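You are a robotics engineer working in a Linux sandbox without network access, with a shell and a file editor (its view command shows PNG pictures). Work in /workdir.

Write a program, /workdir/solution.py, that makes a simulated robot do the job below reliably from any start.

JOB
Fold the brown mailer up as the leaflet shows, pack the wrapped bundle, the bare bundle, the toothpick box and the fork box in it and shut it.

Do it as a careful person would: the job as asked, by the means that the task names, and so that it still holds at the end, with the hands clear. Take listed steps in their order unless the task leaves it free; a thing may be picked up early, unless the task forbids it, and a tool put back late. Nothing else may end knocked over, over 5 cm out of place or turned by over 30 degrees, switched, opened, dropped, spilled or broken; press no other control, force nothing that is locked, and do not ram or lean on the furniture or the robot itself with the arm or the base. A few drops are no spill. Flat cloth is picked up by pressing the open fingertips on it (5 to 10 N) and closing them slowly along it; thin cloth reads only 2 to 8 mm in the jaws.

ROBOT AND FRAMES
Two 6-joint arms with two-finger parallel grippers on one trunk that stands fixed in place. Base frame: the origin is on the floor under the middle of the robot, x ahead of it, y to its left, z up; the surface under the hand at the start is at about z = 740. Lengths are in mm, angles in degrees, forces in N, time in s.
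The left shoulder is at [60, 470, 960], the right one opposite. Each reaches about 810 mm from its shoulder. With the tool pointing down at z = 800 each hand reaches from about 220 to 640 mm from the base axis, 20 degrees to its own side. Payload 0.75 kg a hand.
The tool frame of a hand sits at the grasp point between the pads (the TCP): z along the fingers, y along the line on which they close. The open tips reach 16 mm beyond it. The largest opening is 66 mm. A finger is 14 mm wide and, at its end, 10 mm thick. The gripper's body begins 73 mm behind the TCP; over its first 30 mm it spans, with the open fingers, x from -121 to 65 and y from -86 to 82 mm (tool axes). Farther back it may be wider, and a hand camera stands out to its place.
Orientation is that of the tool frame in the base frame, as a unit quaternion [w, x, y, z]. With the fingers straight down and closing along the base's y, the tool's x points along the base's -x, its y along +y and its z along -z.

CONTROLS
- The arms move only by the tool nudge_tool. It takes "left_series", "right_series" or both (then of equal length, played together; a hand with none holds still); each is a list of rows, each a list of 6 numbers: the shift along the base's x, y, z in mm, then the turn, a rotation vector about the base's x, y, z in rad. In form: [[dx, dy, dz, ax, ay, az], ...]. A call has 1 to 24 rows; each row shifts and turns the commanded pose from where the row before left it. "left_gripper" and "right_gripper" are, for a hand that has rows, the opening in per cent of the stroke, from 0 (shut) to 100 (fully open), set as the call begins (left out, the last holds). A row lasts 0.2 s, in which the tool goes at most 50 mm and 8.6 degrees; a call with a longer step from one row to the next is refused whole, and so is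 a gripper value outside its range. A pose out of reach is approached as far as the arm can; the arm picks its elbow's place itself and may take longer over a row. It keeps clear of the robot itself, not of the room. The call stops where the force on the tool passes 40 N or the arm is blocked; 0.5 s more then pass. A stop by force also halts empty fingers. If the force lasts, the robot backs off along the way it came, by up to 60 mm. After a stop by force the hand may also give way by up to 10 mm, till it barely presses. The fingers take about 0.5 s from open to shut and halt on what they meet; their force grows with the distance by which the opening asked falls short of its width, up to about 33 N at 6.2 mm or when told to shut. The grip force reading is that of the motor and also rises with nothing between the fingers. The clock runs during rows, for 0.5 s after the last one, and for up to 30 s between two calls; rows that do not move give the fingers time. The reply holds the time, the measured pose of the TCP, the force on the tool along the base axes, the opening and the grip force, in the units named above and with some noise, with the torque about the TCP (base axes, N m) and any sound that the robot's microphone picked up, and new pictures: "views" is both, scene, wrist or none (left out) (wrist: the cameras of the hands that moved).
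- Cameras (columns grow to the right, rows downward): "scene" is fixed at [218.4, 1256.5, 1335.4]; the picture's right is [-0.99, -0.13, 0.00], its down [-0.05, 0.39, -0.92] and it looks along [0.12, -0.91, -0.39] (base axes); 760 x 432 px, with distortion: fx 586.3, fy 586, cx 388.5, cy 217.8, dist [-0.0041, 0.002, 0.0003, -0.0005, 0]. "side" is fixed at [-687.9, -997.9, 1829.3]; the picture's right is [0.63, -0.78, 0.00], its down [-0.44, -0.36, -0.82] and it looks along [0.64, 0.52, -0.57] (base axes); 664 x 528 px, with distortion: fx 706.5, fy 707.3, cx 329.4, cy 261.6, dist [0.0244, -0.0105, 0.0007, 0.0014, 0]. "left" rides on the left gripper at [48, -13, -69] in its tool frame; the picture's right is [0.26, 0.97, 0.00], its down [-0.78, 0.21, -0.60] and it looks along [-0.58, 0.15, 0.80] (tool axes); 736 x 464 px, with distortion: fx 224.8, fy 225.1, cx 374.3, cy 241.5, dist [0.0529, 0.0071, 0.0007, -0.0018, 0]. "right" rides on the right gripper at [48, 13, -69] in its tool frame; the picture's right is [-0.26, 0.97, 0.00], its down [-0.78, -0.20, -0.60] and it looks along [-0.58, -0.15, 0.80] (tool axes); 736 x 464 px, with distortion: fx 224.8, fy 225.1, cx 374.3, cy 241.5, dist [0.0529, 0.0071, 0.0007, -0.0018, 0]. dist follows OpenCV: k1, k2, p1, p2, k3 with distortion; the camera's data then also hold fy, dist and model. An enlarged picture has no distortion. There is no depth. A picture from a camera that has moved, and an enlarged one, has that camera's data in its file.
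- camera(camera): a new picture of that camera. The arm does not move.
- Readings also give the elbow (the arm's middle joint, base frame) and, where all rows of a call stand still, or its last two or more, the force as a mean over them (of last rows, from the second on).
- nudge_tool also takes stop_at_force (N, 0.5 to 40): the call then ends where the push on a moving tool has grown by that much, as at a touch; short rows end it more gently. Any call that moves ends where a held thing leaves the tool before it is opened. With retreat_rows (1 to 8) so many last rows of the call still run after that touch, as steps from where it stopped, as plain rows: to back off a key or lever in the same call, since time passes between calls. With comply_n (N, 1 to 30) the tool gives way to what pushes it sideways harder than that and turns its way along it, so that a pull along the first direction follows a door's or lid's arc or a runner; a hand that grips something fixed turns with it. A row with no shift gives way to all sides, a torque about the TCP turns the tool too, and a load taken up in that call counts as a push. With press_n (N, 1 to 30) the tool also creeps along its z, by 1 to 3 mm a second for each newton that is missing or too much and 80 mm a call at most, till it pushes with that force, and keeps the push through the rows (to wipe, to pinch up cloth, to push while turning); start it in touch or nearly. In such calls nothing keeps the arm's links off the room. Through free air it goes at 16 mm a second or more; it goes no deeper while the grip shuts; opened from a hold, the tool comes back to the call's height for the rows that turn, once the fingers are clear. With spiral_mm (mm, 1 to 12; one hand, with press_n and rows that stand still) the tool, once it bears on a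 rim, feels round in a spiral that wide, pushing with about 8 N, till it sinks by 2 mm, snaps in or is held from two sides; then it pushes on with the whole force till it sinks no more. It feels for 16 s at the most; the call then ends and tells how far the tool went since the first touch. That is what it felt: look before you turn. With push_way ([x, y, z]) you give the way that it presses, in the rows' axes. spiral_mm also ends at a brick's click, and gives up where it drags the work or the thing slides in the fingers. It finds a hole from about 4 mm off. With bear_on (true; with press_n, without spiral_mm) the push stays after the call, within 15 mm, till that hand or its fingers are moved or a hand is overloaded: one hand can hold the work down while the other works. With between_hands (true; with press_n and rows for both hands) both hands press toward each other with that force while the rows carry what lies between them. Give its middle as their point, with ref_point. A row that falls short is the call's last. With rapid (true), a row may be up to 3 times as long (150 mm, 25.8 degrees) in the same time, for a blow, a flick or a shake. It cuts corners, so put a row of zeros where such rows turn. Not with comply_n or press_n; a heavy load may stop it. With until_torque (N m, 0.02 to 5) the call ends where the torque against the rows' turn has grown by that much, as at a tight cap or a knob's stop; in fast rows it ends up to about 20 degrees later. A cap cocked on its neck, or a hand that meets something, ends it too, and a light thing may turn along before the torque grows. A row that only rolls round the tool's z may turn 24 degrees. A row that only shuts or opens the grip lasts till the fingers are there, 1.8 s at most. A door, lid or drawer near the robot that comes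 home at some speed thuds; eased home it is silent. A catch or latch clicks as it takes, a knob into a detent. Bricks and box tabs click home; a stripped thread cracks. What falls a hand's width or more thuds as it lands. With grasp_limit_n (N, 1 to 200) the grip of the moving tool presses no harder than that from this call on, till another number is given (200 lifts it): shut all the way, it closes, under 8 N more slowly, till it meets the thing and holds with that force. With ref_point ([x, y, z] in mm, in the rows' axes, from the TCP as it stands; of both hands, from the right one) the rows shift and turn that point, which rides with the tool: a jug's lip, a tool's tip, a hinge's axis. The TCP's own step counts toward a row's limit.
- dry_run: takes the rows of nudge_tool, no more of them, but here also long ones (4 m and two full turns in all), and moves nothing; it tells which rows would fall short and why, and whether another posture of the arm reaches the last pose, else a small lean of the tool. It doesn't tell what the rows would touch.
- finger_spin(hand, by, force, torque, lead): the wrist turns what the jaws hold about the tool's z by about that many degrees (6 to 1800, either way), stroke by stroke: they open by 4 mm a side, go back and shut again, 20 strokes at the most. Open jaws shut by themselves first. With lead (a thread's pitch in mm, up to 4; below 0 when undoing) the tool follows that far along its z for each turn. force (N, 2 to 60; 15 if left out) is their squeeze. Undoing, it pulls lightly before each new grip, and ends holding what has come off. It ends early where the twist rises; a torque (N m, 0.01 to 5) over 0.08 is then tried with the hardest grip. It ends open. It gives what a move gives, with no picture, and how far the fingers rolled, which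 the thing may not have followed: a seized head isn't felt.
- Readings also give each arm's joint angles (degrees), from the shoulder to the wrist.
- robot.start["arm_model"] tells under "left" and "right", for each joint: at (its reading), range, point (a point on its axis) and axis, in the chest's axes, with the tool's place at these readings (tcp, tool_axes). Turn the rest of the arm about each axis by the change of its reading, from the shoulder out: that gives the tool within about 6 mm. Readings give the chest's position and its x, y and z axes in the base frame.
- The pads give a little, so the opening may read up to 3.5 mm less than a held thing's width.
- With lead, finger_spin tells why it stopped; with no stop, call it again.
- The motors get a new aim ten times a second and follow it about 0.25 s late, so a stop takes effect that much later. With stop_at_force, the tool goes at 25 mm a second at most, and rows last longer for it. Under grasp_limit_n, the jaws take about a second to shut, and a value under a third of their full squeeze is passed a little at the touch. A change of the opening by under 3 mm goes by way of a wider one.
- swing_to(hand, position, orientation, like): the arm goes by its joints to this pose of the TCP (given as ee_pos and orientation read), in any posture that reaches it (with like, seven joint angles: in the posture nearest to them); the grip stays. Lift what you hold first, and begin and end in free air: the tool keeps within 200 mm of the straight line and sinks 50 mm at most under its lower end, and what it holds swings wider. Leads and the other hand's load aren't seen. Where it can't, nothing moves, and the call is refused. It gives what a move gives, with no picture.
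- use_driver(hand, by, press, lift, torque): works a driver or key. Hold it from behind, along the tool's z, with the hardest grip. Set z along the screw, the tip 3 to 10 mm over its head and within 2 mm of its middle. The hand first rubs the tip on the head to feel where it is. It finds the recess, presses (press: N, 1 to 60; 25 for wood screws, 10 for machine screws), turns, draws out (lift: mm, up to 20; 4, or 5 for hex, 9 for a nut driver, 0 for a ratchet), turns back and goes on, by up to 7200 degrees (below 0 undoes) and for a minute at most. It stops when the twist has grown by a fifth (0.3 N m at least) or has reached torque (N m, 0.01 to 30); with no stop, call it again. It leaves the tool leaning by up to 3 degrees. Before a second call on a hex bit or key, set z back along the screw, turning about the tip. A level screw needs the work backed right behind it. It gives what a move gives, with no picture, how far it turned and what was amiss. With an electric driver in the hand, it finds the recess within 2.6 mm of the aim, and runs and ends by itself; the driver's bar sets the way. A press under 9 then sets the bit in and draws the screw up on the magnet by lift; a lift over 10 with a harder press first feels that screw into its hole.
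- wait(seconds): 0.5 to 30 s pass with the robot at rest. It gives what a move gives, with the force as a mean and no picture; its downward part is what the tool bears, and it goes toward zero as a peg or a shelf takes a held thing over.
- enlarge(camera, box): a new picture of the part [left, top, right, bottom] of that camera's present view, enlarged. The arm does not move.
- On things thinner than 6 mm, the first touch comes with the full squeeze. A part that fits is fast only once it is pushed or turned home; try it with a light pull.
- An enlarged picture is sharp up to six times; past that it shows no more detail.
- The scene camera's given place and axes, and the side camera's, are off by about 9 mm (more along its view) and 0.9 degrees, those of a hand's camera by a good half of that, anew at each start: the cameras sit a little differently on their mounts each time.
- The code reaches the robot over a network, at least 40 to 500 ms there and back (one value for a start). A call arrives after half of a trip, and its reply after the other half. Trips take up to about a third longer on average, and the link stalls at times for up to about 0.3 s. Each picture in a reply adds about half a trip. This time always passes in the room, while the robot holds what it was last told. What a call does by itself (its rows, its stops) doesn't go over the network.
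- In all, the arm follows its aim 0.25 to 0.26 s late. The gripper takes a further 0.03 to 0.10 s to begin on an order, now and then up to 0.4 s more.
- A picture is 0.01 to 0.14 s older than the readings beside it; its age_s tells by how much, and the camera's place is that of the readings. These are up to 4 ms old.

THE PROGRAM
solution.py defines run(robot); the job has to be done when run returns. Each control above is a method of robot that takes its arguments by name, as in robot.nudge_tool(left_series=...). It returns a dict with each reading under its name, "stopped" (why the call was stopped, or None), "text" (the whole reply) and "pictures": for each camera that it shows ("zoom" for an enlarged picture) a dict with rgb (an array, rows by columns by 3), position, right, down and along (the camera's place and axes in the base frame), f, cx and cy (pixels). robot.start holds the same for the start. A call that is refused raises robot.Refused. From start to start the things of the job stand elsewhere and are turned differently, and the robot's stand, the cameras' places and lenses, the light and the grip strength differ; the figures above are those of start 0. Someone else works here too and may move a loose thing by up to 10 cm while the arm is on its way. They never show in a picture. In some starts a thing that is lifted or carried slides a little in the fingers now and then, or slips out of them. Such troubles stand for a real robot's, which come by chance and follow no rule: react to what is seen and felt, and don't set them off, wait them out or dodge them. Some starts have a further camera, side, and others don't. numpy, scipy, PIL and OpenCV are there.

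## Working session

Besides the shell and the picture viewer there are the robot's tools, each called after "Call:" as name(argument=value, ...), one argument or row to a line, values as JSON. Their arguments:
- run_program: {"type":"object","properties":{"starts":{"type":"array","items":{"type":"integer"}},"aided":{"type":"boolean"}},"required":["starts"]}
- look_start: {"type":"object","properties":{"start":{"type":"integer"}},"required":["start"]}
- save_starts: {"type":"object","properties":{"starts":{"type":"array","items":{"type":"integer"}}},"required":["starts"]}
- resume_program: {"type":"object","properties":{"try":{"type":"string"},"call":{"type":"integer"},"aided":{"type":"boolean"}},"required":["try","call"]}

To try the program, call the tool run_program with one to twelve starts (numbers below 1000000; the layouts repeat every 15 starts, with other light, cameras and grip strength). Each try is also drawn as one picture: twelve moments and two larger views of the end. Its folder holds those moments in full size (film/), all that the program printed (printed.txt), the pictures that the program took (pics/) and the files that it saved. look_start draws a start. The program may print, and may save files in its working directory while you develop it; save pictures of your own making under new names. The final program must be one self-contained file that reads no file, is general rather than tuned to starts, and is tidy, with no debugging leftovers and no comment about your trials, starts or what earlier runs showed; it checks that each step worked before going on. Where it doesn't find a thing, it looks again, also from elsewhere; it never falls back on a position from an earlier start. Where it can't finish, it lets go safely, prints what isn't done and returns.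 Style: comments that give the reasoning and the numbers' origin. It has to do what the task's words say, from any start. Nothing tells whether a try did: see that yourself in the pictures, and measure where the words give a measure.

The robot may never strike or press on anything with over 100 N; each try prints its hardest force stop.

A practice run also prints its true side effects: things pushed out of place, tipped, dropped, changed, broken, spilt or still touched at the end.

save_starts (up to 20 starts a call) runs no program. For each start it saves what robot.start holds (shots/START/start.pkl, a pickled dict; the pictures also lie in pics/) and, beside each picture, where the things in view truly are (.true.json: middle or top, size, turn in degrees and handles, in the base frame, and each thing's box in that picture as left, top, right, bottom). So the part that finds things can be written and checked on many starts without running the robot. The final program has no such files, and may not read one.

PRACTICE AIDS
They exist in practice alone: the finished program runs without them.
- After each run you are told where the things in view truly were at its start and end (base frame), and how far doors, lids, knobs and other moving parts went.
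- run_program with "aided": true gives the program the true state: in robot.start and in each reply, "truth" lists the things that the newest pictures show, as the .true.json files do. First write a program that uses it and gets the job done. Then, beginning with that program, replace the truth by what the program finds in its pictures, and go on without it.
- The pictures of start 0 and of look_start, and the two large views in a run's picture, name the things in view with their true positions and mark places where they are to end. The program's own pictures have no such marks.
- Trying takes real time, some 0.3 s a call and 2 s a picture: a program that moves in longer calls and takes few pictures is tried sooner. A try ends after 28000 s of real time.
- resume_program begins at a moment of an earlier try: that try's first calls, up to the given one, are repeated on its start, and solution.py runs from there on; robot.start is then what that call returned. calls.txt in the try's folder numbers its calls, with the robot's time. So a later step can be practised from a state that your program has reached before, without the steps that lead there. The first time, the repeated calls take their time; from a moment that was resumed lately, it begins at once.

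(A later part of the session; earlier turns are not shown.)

```bash
cd /workdir && ls && ls src exp tmp && wc -l src/*.py && cat build.sh
```

```text
__pycache__
build.sh
exp
pics
runs
shots
solution.py
src
start0
tmp
exp:
e01.py
e02.py
e03.py
e04.py
e05.py
e06.py
e07.py
e08.py
e09.py
e10.py
e11.py
e12.py
e13.py
e14.py
e15.py
e16.py
e17.py
e18.py
e19.py
e20.py
e21.py
e22.py

src:
a_math.py
b_kin.py
c_mailer.py
d_view.py
e_fit.py
f_arm.py
g_calib.py
h_job.py
i_walls.py
j_sides.py
x_geom.py
y_debug.py

tmp:
cams.pkl
chk.py
fake.py
geo.py
geom.py
kp.py
m_scene.png
mont.py
p.png
plot.py
rect.png
rect.py
show.sh
snaps.py
t1.py
t10.py
t11.py
t12.py
t13.py
t14.py
t15.py
t16.py
t17.py
t18.py
t19.py
t2.py
t20.py
t21.py
t22.py
t23.py
t3.py
t4.py
t5.py
t6.py
t7.py
t8.py
t9.py
util.py
  104 src/a_math.py
   80 src/b_kin.py
   98 src/c_mailer.py
   62 src/d_view.py
  198 src/e_fit.py
  147 src/f_arm.py
   45 src/g_calib.py
   62 src/h_job.py
  116 src/i_walls.py
   69 src/j_sides.py
   58 src/x_geom.py
   95 src/y_debug.py
 1134 total
#!/bin/sh
# usage: build.sh exp/eNN.py
cd /workdir; cat src/[a-y]_*.py "$@" > solution.py; python3 -m py_compile solution.py
```

```bash
cd /workdir && cat src/a_math.py src/c_mailer.py src/f_arm.py
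```

```text
import time
import numpy as np
import cv2
from scipy.optimize import least_squares
from scipy.spatial.transform import Rotation

HANDS = ("left", "right")
SIDE = {"left": 1.0, "right": -1.0}     # sign of y on each hand's own side
EX, EY, EZ = np.eye(3)
TABLE = 740.0
OPEN = 66.0                             # the widest opening
TIP = np.array([0.0, 0.0, 16.0])        # the middle between the fingers' ends (tool frame)
PAD_X, PAD_Y = 7.0, 9.5                 # half a finger's width, and its thickness
LEDGE = -21.0                           # tool z from which on a finger is about 10 mm stouter to each side


def unit(v):
    v = np.asarray(v, float)
    return v / np.linalg.norm(v)


def rot(axis, degrees):
    return cv2.Rodrigues(unit(axis) * np.radians(degrees))[0]


def expm(vector):
    return cv2.Rodrigues(np.asarray(vector, float))[0]


def logm(R):
    return Rotation.from_matrix(R).as_rotvec()


def pose(R=np.eye(3), p=(0, 0, 0)):
    T = np.eye(4)
    T[:3, :3], T[:3, 3] = R, p
    return T


def inv(T):
    return pose(T[:3, :3].T, -T[:3, :3].T @ T[:3, 3])


def apply(T, points):
    return np.asarray(points, float) @ T[:3, :3].T + T[:3, 3]


def other(hand):
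    return HANDS[1 - HANDS.index(hand)]


def steps(first, last, size):
    """Even steps of at most this size that lead from first to last."""
    return np.linspace(first, last, max(1, int(np.ceil(abs(last - first) / size))) + 1)[1:]


def tip_of(T):
    return apply(T, TIP)


def turn_about(point, axis, degrees):
    R = rot(axis, degrees)
    return pose(R, point - R @ point)


def blend(A, B, s):
    """The pose a share s of the way from A to B."""
    R = expm(s * logm(B[:3, :3] @ A[:3, :3].T)) @ A[:3, :3]
    return pose(R, (1 - s) * A[:3, 3] + s * B[:3, 3])


def read_pose(reply, hand):
    w, x, y, z = reply[hand + "_orientation"]
    return pose(Rotation.from_quat([x, y, z, w]).as_matrix(), reply[hand + "_ee_pos"])


def twist(x):
    """The pose of a small shift (mm) and turn (rad)."""
    return pose(expm(x[3:6]), x[:3])


def untwist(T):
    return np.concatenate([T[:3, 3], logm(T[:3, :3])])


def on_table(x, y, yaw):
    return pose(rot(EZ, yaw), (x, y, TABLE))


def yaw_of(T):
    return np.degrees(np.arctan2(T[1, 0], T[0, 0]))


def spread(mm, degrees):
    """Six standard deviations, for a shift and a turn."""
    return np.concatenate([np.broadcast_to(mm, 3), np.radians(np.broadcast_to(degrees, 3))])


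class Trouble(Exception):
    """A step did not work and could not be put right."""


class Halt(Trouble):
    """The robot stopped a move."""


# ---------------------------------------------------------------------------
# The mailer. Its frame: origin in the middle of the floor panel's underside, X toward the lid,
# Y to the left, Z up. All sizes (mm) were measured on rectified pictures of the flat blank.
# ---------------------------------------------------------------------------
CARD = 3.0
HALF_DEPTH, HALF_LENGTH, WALL = 55.5, 137.2, 56.8      # between the creases
LID_X, TUCK_X, TUCK_END = 112.3, 220.4, 272.0
EAR_Y, WING_Y, TOP_Y, INNER_Y, INNER_END = 133.8, 126.2, 194.4, 201.0, 255.0


def both_halves(points):
    return points + [(x, -y) for x, y in points[::-1]]


def die_cut():
    """name: (parent, point on the crease, way from the crease into the panel, outline)."""
    ear = [(58.0, EAR_Y), (58.0, 180.5), (61.5, 184.5), (94.0, 184.5), (109.0, 160.0), (110.5, EAR_Y)]
    wing = [(113.5, WING_Y), (115.5, 134.0), (121.5, 144.0), (131.0, 154.0), (144.5, 164.0), (161.0, 174.0),
            (197.0, 174.0), (213.0, WING_Y)]
    panels = {
        "floor": (None, None, None, both_halves([(-HALF_DEPTH, HALF_LENGTH), (HALF_DEPTH, HALF_LENGTH)])),
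        "front": ("floor", (-HALF_DEPTH, 0), (-1, 0), both_halves(
            [(-101.0, 0.1), (-104.0, 8.0), (-112.0, 11.0), (-112.0, EAR_Y), (-HALF_DEPTH, EAR_Y)])),
        "back": ("floor", (HALF_DEPTH, 0), (1, 0), both_halves([(HALF_DEPTH, EAR_Y), (LID_X, EAR_Y)])),
        "lid": ("back", (LID_X, 0), (1, 0), both_halves([(LID_X, WING_Y), (TUCK_X, WING_Y)])),
        "tuck": ("lid", (TUCK_X, 0), (1, 0), both_halves(
            [(TUCK_X, 122.5), (251.0, 122.0), (261.5, 119.0), (269.0, 111.5), (TUCK_END, 101.0)])),
    }
    for hand, s in SIDE.items():
        for name, parent, y, outline in (
                ("front ear", "front", EAR_Y, [(-x, y) for x, y in ear]),
                ("back ear", "back", EAR_Y, ear),
                ("wing", "lid", WING_Y, wing),
                ("outer", "floor", HALF_LENGTH, [(-56.3, HALF_LENGTH), (-56.3, TOP_Y), (56.3, TOP_Y), (56.3, HALF_LENGTH)]),
                ("top", hand + " outer", TOP_Y, [(-52.5, TOP_Y), (-52.5, INNER_Y), (52.5, INNER_Y), (52.5, TOP_Y)]),
                ("inner", hand + " top", INNER_Y, [(-52.5, INNER_Y), (-50.8, INNER_END), (50.8, INNER_END), (52.5, INNER_Y)])):
            panels[f"{hand} {name}"] = (parent, (0, s * y), (0, s), [(a, s * b) for a, b in outline])
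    return panels


PANELS = die_cut()
NAMES = list(PANELS)
HINGES = NAMES[1:]
MAP_ORIGIN, MAP_SCALE = np.array([-130.0, -280.0]), 2


def panel_map():
    """The flat blank as a raster of panel numbers (-1: no card)."""
    raster = np.full((560 * MAP_SCALE, 420 * MAP_SCALE), -1, np.int16)
    for k, name in enumerate(NAMES):
        corners = (np.array(PANELS[name][3]) - MAP_ORIGIN) * MAP_SCALE
        cv2.fillPoly(raster, [np.round(corners).astype(np.int32)], k)
    return raster


PANEL_MAP = panel_map()


def panel_at(flat):
    cell = np.round(np.clip((flat[..., :2] - MAP_ORIGIN) * MAP_SCALE, 0, np.array(PANEL_MAP.shape[::-1]) - 1))
    cell = cell.astype(int)
    return PANEL_MAP[cell[..., 1], cell[..., 0]]


def panel_poses(frame, angles):
    """For each panel the pose that takes its flat coordinates (z = 0 in mid-card) to the base frame."""
    poses = {"floor": frame @ pose(p=(0, 0, CARD / 2))}
    for name in HINGES:
        parent, point, way, _ = PANELS[name]
        poses[name] = poses[parent] @ turn_about(np.append(point, 0.0), np.cross(np.append(way, 0), EZ),
                                                 angles.get(name, 0.0))
    return poses


def edge_samples(spacing=7.0):
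    """Points along every panel's rim: panel number, flat place, outward normal, and whether it is a cut edge."""
    rows = []
    for k, name in enumerate(NAMES):
        corners = np.array(PANELS[name][3], float)
        for a, b in zip(corners, np.roll(corners, -1, 0)):
            length = np.linalg.norm(b - a)
            if length < 6:
                continue
            normal = np.array([b[1] - a[1], a[0] - b[0]]) / length
            if panel_at((a + b) / 2 + 1.5 * normal) == k:
                normal = -normal
            count = max(1, int(length / spacing))
            for s in (np.arange(count) + 0.5) / count:
                point = a + s * (b - a)
                beyond = panel_at(point + 1.2 * normal)
                joined = beyond >= 0 and (PANELS[NAMES[beyond]][0] == name or PANELS[name][0] == NAMES[beyond])
                rows.append([k, *point, *normal, not joined])
    return np.array(rows)


RIM = edge_samples()


# ---------------------------------------------------------------------------
# Moving the arms
# ---------------------------------------------------------------------------
# A joint rests behind its command by sag and friction. In degrees, fitted to logged free moves:
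# SAG per N m of the arm's own weight, and DRAG plus LOAD_DRAG per N m against the way it last turned.
SAG = np.array([0, 0.2, 0.083, 0.3, 0.18, 0])
DRAG = np.array([0.17, 0.62, 0.0, 0.15, 0.28, 0.18])
LOAD_DRAG = np.array([0, 0.08, 0.15, 0, 0, 0])
GIVE = 1 / np.array([2.4, 4.6, 4.0, 0.9, 1.4, 0.3])       # degrees per N m from outside
NO_PUSH = np.zeros(3)


class Arm:
    """Turns wanted true poses into commanded ones, and readings into true poses."""

    def __init__(self, start, hand):
        self.name = hand
        self.chain = Chain(start, hand)
        self.offset = np.zeros(6)        # true joint angles less their readings
        self.given_mount = inv(read_pose(start, hand)) @ View(start["pictures"][hand]).given
        self.mount = self.given_mount    # the camera in the tool frame
        self.update(start)
        self.trim = np.zeros(6)          # what is learnt of the lag beyond the fitted figures
        self.rebase()

    def update(self, reply):
        self.joints = self.chain.inverse(read_pose(reply, self.name), reply[self.name + "_joint angles"][5] < 0)
        self.opening = reply[self.name + "_opening"]
        self.force = np.array(reply[self.name + "_ft_force"])

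    @property
    def pose(self):
        return self.chain.forward(self.joints + self.offset)

    @property
    def goal(self):
        return self.chain.forward(self.aim + self.offset)

    def weight_torque(self, q):
        """N m at each joint, from rough link masses (kg) of an arm of this size."""
        T, axes, points = self.chain.frames(q)
        elbow, wrist = points[2], points[3]
        links = ((0.8, 0.69 * elbow + 0.31 * points[0], 2), (0.32, 0.65 * elbow + 0.35 * wrist, 3),
                 (0.41, 0.15 * elbow + 0.85 * wrist, 4), (0.72, apply(T, [-8, 0, -100]), 6))
        torque = np.zeros(6)
        for mass, centre, carried_by in links:
            torque[:carried_by] += (np.cross(centre - points, -0.00981 * mass * EZ) * axes).sum(1)[:carried_by]
        return torque

    def command(self, q):
        load = self.weight_torque(q)
        T, axes, points = self.chain.frames(q)
        effort = (np.cross(tip_of(T) - points, self.push / 1000) * axes).sum(1)
        friction = self.heading * (DRAG + LOAD_DRAG * np.abs(load - effort))
        return self.chain.forward(q - SAG * load + GIVE * effort + friction + self.trim)

    def rebase(self):
        """At the start and after a stop the robot is told to stay just where it is."""
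        self.aim = self.joints.copy()    # the readings that the last row asked for
        self.heading = np.zeros(6)       # -1..1: which way each joint last turned
        self.push = NO_PUSH              # N that the fingertips are to put on what they touch
        self.sent = self.command(self.aim)

    def row(self, joints, push):
        """The row that brings the arm to these true joint angles, pushing there with that force."""
        q = joints - self.offset
        self.heading = np.clip(self.heading + (q - self.aim) / 0.15, -1, 1)
        self.aim, self.push = q, push
        before, self.sent = self.sent, self.command(q)
        return [*(self.sent[:3, 3] - before[:3, 3]), *logm(self.sent[:3, :3] @ before[:3, :3].T)]


def hand_pose(place, along, across, point=TIP):
    """The TCP pose with the tool's `point` at `place`, the fingers pointing `along`, the camera toward `across`."""
    z = unit(along)
    x = unit(across - z * np.dot(across, z))
    R = np.column_stack([x, np.cross(z, x), z])
    return pose(R, place - R @ point)


class Rig:
    """Both arms, moved together along paths of true poses."""

    def __init__(self, robot):
        self.robot = robot
        self.arms = {hand: Arm(robot.start, hand) for hand in HANDS}
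        self.reply = robot.start

    def move(self, paths, speed=120.0, grip=None, free=(), pause=0, **options):
        """Runs each hand through its list of poses, or of (pose, push); the k-th ones are reached together.

        Hands named in `free` end in free air, so what they miss their aim by is learnt as trim.
        """
        paths = {hand: [w if isinstance(w, tuple) else (w, NO_PUSH) for w in (path if isinstance(path, list) else [path])]
                 for hand, path in paths.items()}
        plan = {hand: [(arm.aim + arm.offset, arm.push)] for hand, arm in self.arms.items()}
        for k in range(max(map(len, paths.values()), default=1)):
            legs, rows = {}, 1
            for hand, arm in self.arms.items():
                a, pushed = plan[hand][-1]
                b, push = a, pushed
                if k < len(paths.get(hand, ())):
                    T, push = paths[hand][k]
                    if arm.chain.margin(T) < 0:
                        raise Trouble(f"the {hand} arm does not reach far enough")
                    b = arm.chain.inverse(T)
                legs[hand] = a, b, pushed, push
                # A row lasts 0.2 s and changes a push by 3 N at most.
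                rows = max(rows, arm.chain.length(a, b) / (0.2 * speed), np.linalg.norm(push - pushed) / 3)
            for hand, (a, b, pushed, push) in legs.items():
                plan[hand] += [(self.arms[hand].chain.between(a, b, s), pushed + s * (push - pushed))
                               for s in steps(0, 1, 1 / (rows - 0.05))]
        plan = {hand: rows[1:] + rows[-1:] * pause for hand, rows in plan.items()}
        PLAN(self, plan, speed, grip)
        for first in range(0, len(plan["left"]), 24):
            call = {hand + "_series": [self.arms[hand].row(*step) for step in plan[hand][first:first + 24]] for hand in HANDS}
            if first == 0:
                call.update({hand + "_gripper": float(np.clip(100 * mm / OPEN, 0, 100)) for hand, mm in (grip or {}).items()})
            self.take(self.robot.nudge_tool(**call, **options))
            TRACE(self, HANDS)
            short = [hand for hand in HANDS if self.reply["stopped"] or hand + " hand out of reach" in self.reply["text"]]
            for hand in short:
                self.arms[hand].rebase()
            if short:
                raise Halt(self.reply["stopped"] or f"the {short[0]} arm fell short")
        for hand in free:
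            arm = self.arms[hand]
            arm.trim += 0.6 * np.clip(arm.aim - arm.joints, -0.6, 0.6)

    def take(self, reply):
        self.reply = reply
        for arm in self.arms.values():
            arm.update(reply)

    def wait(self, seconds):
        for part in np.diff([*range(0, seconds, 30), seconds]):
            self.take(self.robot.wait(seconds=float(part)))

    def set_grip(self, hand, mm):
        """The fingers take up to a second, delays included; rows that stand still give them that time."""
        self.move({}, grip={hand: mm}, pause=3)

    def back_off(self, hand, mm):
        """The pose that far back along the fingers."""
        return self.arms[hand].goal @ pose(p=(0, 0, -mm))
```

```bash
cd /workdir && cat src/h_job.py src/i_walls.py src/j_sides.py
```

```text
PARK = (-40, 255, 115)


class Cell(Rig):
    """The arms together with what is known of the cameras and the mailer."""

    def __init__(self, robot):
        super().__init__(robot)
        self.frame = None                # the mailer's pose
        self.angles = {name: 0.0 for name in HINGES}
        self.scene = None                # the scene camera's true pose

    def at(self, hand, place, along=(0, 0, -1), across=(-1, 0, 0), point=TIP):
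        """A hand's pose, given in the mailer's frame as for the left hand and mirrored for the right one."""
        mirror = np.array([1, SIDE[hand], 1])
        return self.frame @ hand_pose(mirror * place, mirror * along, mirror * across, mirror * point)

    def on(self, hand, panel, angles, place, along, across, point=TIP, frame=None):
        """The same in the flat coordinates of a panel, with the creases at these angles."""
        mirror = np.array([1, SIDE[hand], 1])
        poses = panel_poses(self.frame if frame is None else frame, {**self.angles, **angles})
        return poses[panel] @ hand_pose(mirror * place, mirror * along, mirror * across, mirror * point)

    def parked(self, hand, like=None):
        """Upright beside the mailer, where the hand has room to roll; rolled as it is for the pose `like`."""
        arm = self.arms[hand]
        q, w = arm.chain.inverse(self.at(hand, PARK)), arm.chain.inverse(arm.goal if like is None else like)
        q[5] = np.clip(w[5] + w[3] * np.cos(np.radians(w[4])), -170, 170)
        return arm.chain.forward(q)

    def travel(self, hand, T, opening=0.0):
        self.move({hand: [self.parked(hand), self.parked(hand, T), T]}, speed=170, grip={hand: opening}, free=[hand])

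    def hand_view(self, hand):
        view = View(self.robot.camera(camera=hand)["pictures"][hand])
        view.pose = self.arms[hand].pose @ self.arms[hand].mount
        return view

    def survey(self):
        """Finds the blank and calibrates both arms and the scene camera on it."""
        start = self.robot.start
        self.frame = find_blank(View(start["pictures"]["left"]))[0]
        stations = (((-30, 170, 190), (0, 0, -1), (-1, 0.6, 0)), ((-70, 140, 120), (0.35, -0.2, -1), (-1, 0.1, 0)),
                    ((10, 200, 120), (0, -0.5, -1), (-0.2, 1, 0)), ((-70, 200, 90), (0.1, -0.4, -1), (-0.8, 0.8, 0)),
                    ((-40, 130, 110), (-0.1, 0, -1), (-1, -0.3, 0)))
        sightings, views = [], {hand: [] for hand in HANDS}
        for station in stations:
            self.move({hand: self.at(hand, *station) for hand in HANDS}, free=HANDS, pause=1)
            for hand in HANDS:
                view = self.hand_view(hand)
                views[hand].append(view)
                seen = sight_blank(view)
                if seen:
                    sightings.append((hand, self.arms[hand].joints, 0, *seen))
        mounts = {hand: fit_mount(views[hand], self.arms[hand].given_mount) for hand in HANDS}
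        (self.frame,), misses = calibrate(self.arms, sightings, mounts, [self.frame])
        view = View(self.robot.camera(camera="scene")["pictures"]["scene"])
        self.scene = self.frame @ sight_blank(view)[0]
        self.scene_K = view.K
        LOG("survey", len(sightings), misses, self.frame[:2, 3], yaw_of(self.frame), *[self.arms[h].offset for h in HANDS])


FACE = np.array([PAD_X, 0, TIP[2]])      # the lower edge of the shut fingers' face on the camera's side


def tilted(frame, degrees):
    """The floor's frame when it is raised about the back crease."""
    return frame @ turn_about(np.array([HALF_DEPTH, 0, CARD / 2]), EY, degrees)


class Walls(Cell):
    def hold_down(self, hand, T, force=15.0):
        """Sets the shut fingers on the card at the pose T and presses."""
        self.move({hand: pose(p=25 * EZ) @ T}, grip={hand: 0}, free=[hand])
        self.move({hand: [T, (T, -force * EZ)]}, speed=30)

    def lift_edge(self, hand, crease, radius, push):
        """Lifts a flat panel's cut edge by friction. `crease` lies on the table with x from that edge to the crease.

        Returns the function that gives both hands' places for an angle.
        """
        holder = other(hand)
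        way, held = crease[:3, 0], self.arms[holder].goal
        press = self.arms[holder].push
        level = [0.0]

        def finger(x, z, lean, up=0.0):
            return crease @ hand_pose((x, 0, z + level[0]), (np.tan(np.radians(lean)), 0, -1), EX, FACE - up * EZ)

        def arc(angles, force, lean=None, rise=0.0, up=0.0):
            poses = [finger(-radius * np.cos(np.radians(a)), radius * np.sin(np.radians(a)),
                            0.8 * min(a, 30) if lean is None else lean, up) for a in angles]
            return {hand: [(T, force * way + rise * EZ) for T in poses], holder: [(held, press - 0.6 * force * way)]}

        def butt(lean):
            self.move({hand: [finger(-radius - 7, 0, lean), (finger(-radius - 7, 0, lean), -3 * EZ)], holder: [(held, press)]}, speed=20)
            level[0] = np.clip(apply(self.arms[hand].pose, FACE)[2] - TABLE, -4, 4)
            self.move({hand: [(finger(-radius, 0, lean), -2 * EZ)]}, speed=15)
            self.move(arc([0], push, lean, -1), speed=10)

        def ahead():
            return (tip_of(self.arms[hand].pose) - tip_of(self.arms[hand].goal)) @ way
        for _ in range(4):
            self.move({hand: finger(-radius - 8, 6, -8)}, speed=60, grip={hand: 0}, free=[hand])
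            butt(-8)
            rise = np.degrees(np.arange(1, 6) * 2.8 / radius)
            self.move(arc(rise, push, -8), speed=10)
            self.move(arc(rise[1:2], push, -8), speed=15)
            self.move({hand: [arc(rise[1:2], 0, -8)[hand][0], finger(-radius - 7, 6, 0)], holder: [(held, press)]}, speed=15)
            butt(0)
            before = ahead()
            self.move(arc(steps(0, 10, 2), push, rise=1), speed=15)
            LOG("lift", level[0], before, ahead(), ANG(self.reply))
            top = 10
            if ahead() - before < 6:
                top = 20
                self.move(arc(steps(10, top, 2), push, rise=1), speed=25)
                LOG("lift", level[0], before, ahead(), ANG(self.reply))
                if ahead() - before < 10:
                    return arc
            self.move({hand: [arc([top], 0)[hand][0], finger(-radius - 12, 60, 0)], holder: [(held, press)]}, speed=40)
        raise Trouble("an edge keeps slipping off the finger")

    def raise_front_edge(self):
        self.move({"right": self.at("right", (-120, 100, 90), across=EX)}, grip={"right": 0})
        self.hold_down("left", self.at("left", (103, 35, CARD)))
        self.move({"right": self.at("right", (-128, 35, 50), across=EX)})
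        arc = self.lift_edge("right", self.frame @ pose(p=(HALF_DEPTH, -35, 0)), HALF_DEPTH + 112, 6.0)
        self.move(arc([25], 6.0, rise=2), speed=40)
        self.move(arc(steps(25, 66, 5), 3.0, rise=2, up=6), speed=40)
        self.wait(20)
        self.move(arc(steps(66, 34, 5), 1.0, up=6), speed=40)
        self.move({"right": pose(p=self.frame[:3, :3] @ (-22, 0, -5)) @ self.arms["right"].goal}, speed=25)

    def fold_front_wall(self):
        flat, tilt = self.frame, self.angles["back"]
        home = on_table(361, flat[1, 3], 4)

        def grip(angle, frame, x=-86.0):
            return self.on("right", "front", {"front": angle}, (x, 95, 0), (1, -0.22, 0), EY, frame=frame)
        raised = tilted(flat, tilt)
        slant = raised @ turn_about(np.array([-99.0, 0, CARD / 2]), EY, 22) @ inv(raised)
        self.move({"right": slant @ grip(0, raised, -128)}, grip={"right": 56}, free=["right"])
        self.move({"right": slant @ grip(0, raised)}, speed=60)
        self.set_grip("right", 0)
        LOG("pinch", self.arms["right"].opening, ANG(self.reply))
        self.move({"left": [self.arms["left"].goal, self.back_off("left", 50), self.at("left", (0, 230, 170))]})
        self.move({"right": [grip(a, raised) for a in steps(22, 40, 8)]}, speed=50)
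        self.move({"right": [(grip(40 + 40 * s, tilted(flat, tilt * (1 - s))), -4 * EZ) for s in steps(0, 1, 0.2)]}, speed=50)
        self.move({"right": [(grip(80 + 25 * s, blend(flat, home, s)), -3 * EZ) for s in steps(0, 1, 0.2)]}, speed=50)
        self.frame = home
        self.move({"right": [(grip(a, home), -6 * EZ) for a in steps(105, 131, 6)]}, speed=50)
        self.wait(40)
        self.move({"right": [grip(a, home) for a in steps(131, 80, 8)]}, speed=50)

    def fold_back_wall(self):
        def grip(angle, y=102.0):
            return self.on("left", "tuck", {"back": angle}, (242, y, 0), -EY, EX)
        rest = self.angles["back"]
        self.move({"left": [grip(rest + 25, 200), grip(rest, 145)]}, grip={"left": 56}, free=["left"])
        self.move({"left": grip(rest)}, speed=60)
        self.set_grip("left", 0)
        self.set_grip("right", 24)
        self.move({"right": self.back_off("right", 55)})
        self.move({"right": self.at("right", (0, 40, 85), (0.25, 0, -1), EX)}, grip={"right": 0})
        self.hold_down("right", self.at("right", (0, 25, CARD), (0.25, 0, -1), EX))
        self.move({"left": [grip(a) for a in steps(rest, 90, 6)]}, speed=60)
        self.move({"left": [(grip(90), -8 * EZ)], "right": [self.arms["right"].goal]}, speed=60)
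        self.move({"right": [self.back_off("right", 70), self.at("right", (-60, 260, 130), across=(0, 1, 0))]})
        self.move({"left": [(grip(a), -8 * EZ) for a in steps(90, 133, 6)]}, speed=60)
        LOG(ANG(self.reply))
        self.wait(40)
        self.move({"left": [(grip(a), -4 * EZ) for a in steps(133, 80, 6)]}, speed=60)
        self.move({"left": grip(80)})
        self.set_grip("left", 50)
        self.move({"left": self.back_off("left", 60)})


class Sides(Walls):
    def hold_floor(self, hand, y=35.0):
        T = self.at(hand, (-3, y, CARD), (0.25, -0.1, -1), EX)
        self.travel(hand, pose(p=85 * EZ) @ T)
        self.hold_down(hand, T, 18.0)

    def leave_floor(self, hand):
        T = self.arms[hand].goal
        self.move({hand: [T, pose(p=85 * EZ) @ T]}, speed=90)
        self.move({hand: self.parked(hand)}, speed=170)

    def ear_finger(self, hand, wall, angle, gap=0.0):
        """The shut fingers' end against the outer face of an ear that stands at this angle."""
        along, across = ((0.15, -0.1 - angle / 700, -1), -EX) if wall == "front" else ((0.2, -1.05 - angle / 900, -1), -EX)
        R = self.at(hand, (0, 0, 0), along, across)[:3, :3]
        ear = panel_poses(self.frame, {**self.angles, f"{hand} {wall} ear": angle})[f"{hand} {wall} ear"]
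        stout = np.abs(ear[:3, 2] @ R[:, :2]) @ (PAD_X, PAD_Y)
        x = (HALF_DEPTH + 29) * (-1 if wall == "front" else 1)
        return pose(R, apply(ear, (x, SIDE[hand] * (EAR_Y + 36), -CARD / 2 - stout - gap)) - R @ TIP)

    def fold_ear(self, hand, wall):
        first = self.ear_finger(hand, wall, self.angles[f"{hand} {wall} ear"], 12)
        self.travel(hand, first @ pose(p=(0, 0, -70)))
        self.move({hand: first}, speed=80)
        self.move({hand: [self.ear_finger(hand, wall, a) for a in steps(0, 134, 12)]}, speed=50)
        LOG(hand, wall, ANG(self.reply))
        self.wait(10)
        self.move({hand: [self.ear_finger(hand, wall, a) for a in steps(134, 62, 12)]}, speed=50)
        self.move({hand: self.back_off(hand, 70)}, speed=90)
        LOG(hand, wall, ANG(self.reply))

    def raise_side(self, hand):
        s, radius = SIDE[hand], INNER_END - HALF_LENGTH
        self.travel(hand, self.at(hand, (-2, 268, 40), across=-EY))
        arc = self.lift_edge(hand, self.frame @ pose(rot(EZ, -90 * s), (0, s * HALF_LENGTH, 0)), radius, 5.0)
        self.move(arc([25], 4.0, rise=1, up=4), speed=25)
        self.move(arc(steps(25, 45, 7), 1.0, up=10), speed=40)
        LOG("45", ANG(self.reply))

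    def roll_side(self, hand):
        def finger(x, y, z, lean, point):
            return self.at(hand, (x, y, z), (0, -np.tan(np.radians(lean)), -1), -EY, point)
        radius = INNER_END - HALF_LENGTH - 10
        path = [finger(-28 * s, HALF_LENGTH + 1.5 + radius * np.cos(a), radius * np.sin(a), 24 + 14 * s, FACE)
                for s in steps(0, 1, 0.2) for a in [np.radians(45 + 45 * s)]]
        self.move({hand: path}, speed=70)
        LOG("up", ANG(self.reply))
        heel = np.array([-PAD_X, 0, TIP[2]])

        def over(a, r, z=61.0):
            a = np.radians(a)
            lead = FACE if a < np.radians(52) else heel
            return finger(-28, 135 - r * np.sin(a) + 1.5 * np.cos(a), z + r * np.cos(a) + 1.5 * np.sin(a), 38, lead)
        self.move({hand: [over(20, 45), over(40, 42), over(65, 34), over(90, 33)]}, speed=40)
        LOG("over", ANG(self.reply))
        SNAP(self, 'over', (0, SIDE[hand] * 120, 50), 300)
        self.move({hand: [over(110, 31, 62), over(128, 30, 62)]}, speed=30)
        LOG("down", ANG(self.reply))
        crook = np.array([-PAD_X, 0, LEDGE])
        self.move({hand: [finger(-28, 131, 66, 38, crook), (finger(-28, 131, 65, 38, crook), -25 * EZ)]}, speed=20)
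        LOG("hook", ANG(self.reply))
        SNAP(self, 'hook', (0, SIDE[hand] * 120, 50), 300)
        for lean in (32, 26, 20, 14, 8, 2, -3, -6, -9, -9, -9):
            self.move({hand: (finger(-28, 130, 61 + max(lean, 0) / 10, lean, crook), -25 * EZ)}, speed=20)
            self.wait(3)
            LOG(lean, apply(inv(self.frame), apply(self.arms[hand].pose, crook)), np.round(self.arms[hand].force), ANG(self.reply), self.reply["text"].count("click"))
        SNAP(self, 'shut', (0, SIDE[hand] * 120, 50), 300)
```

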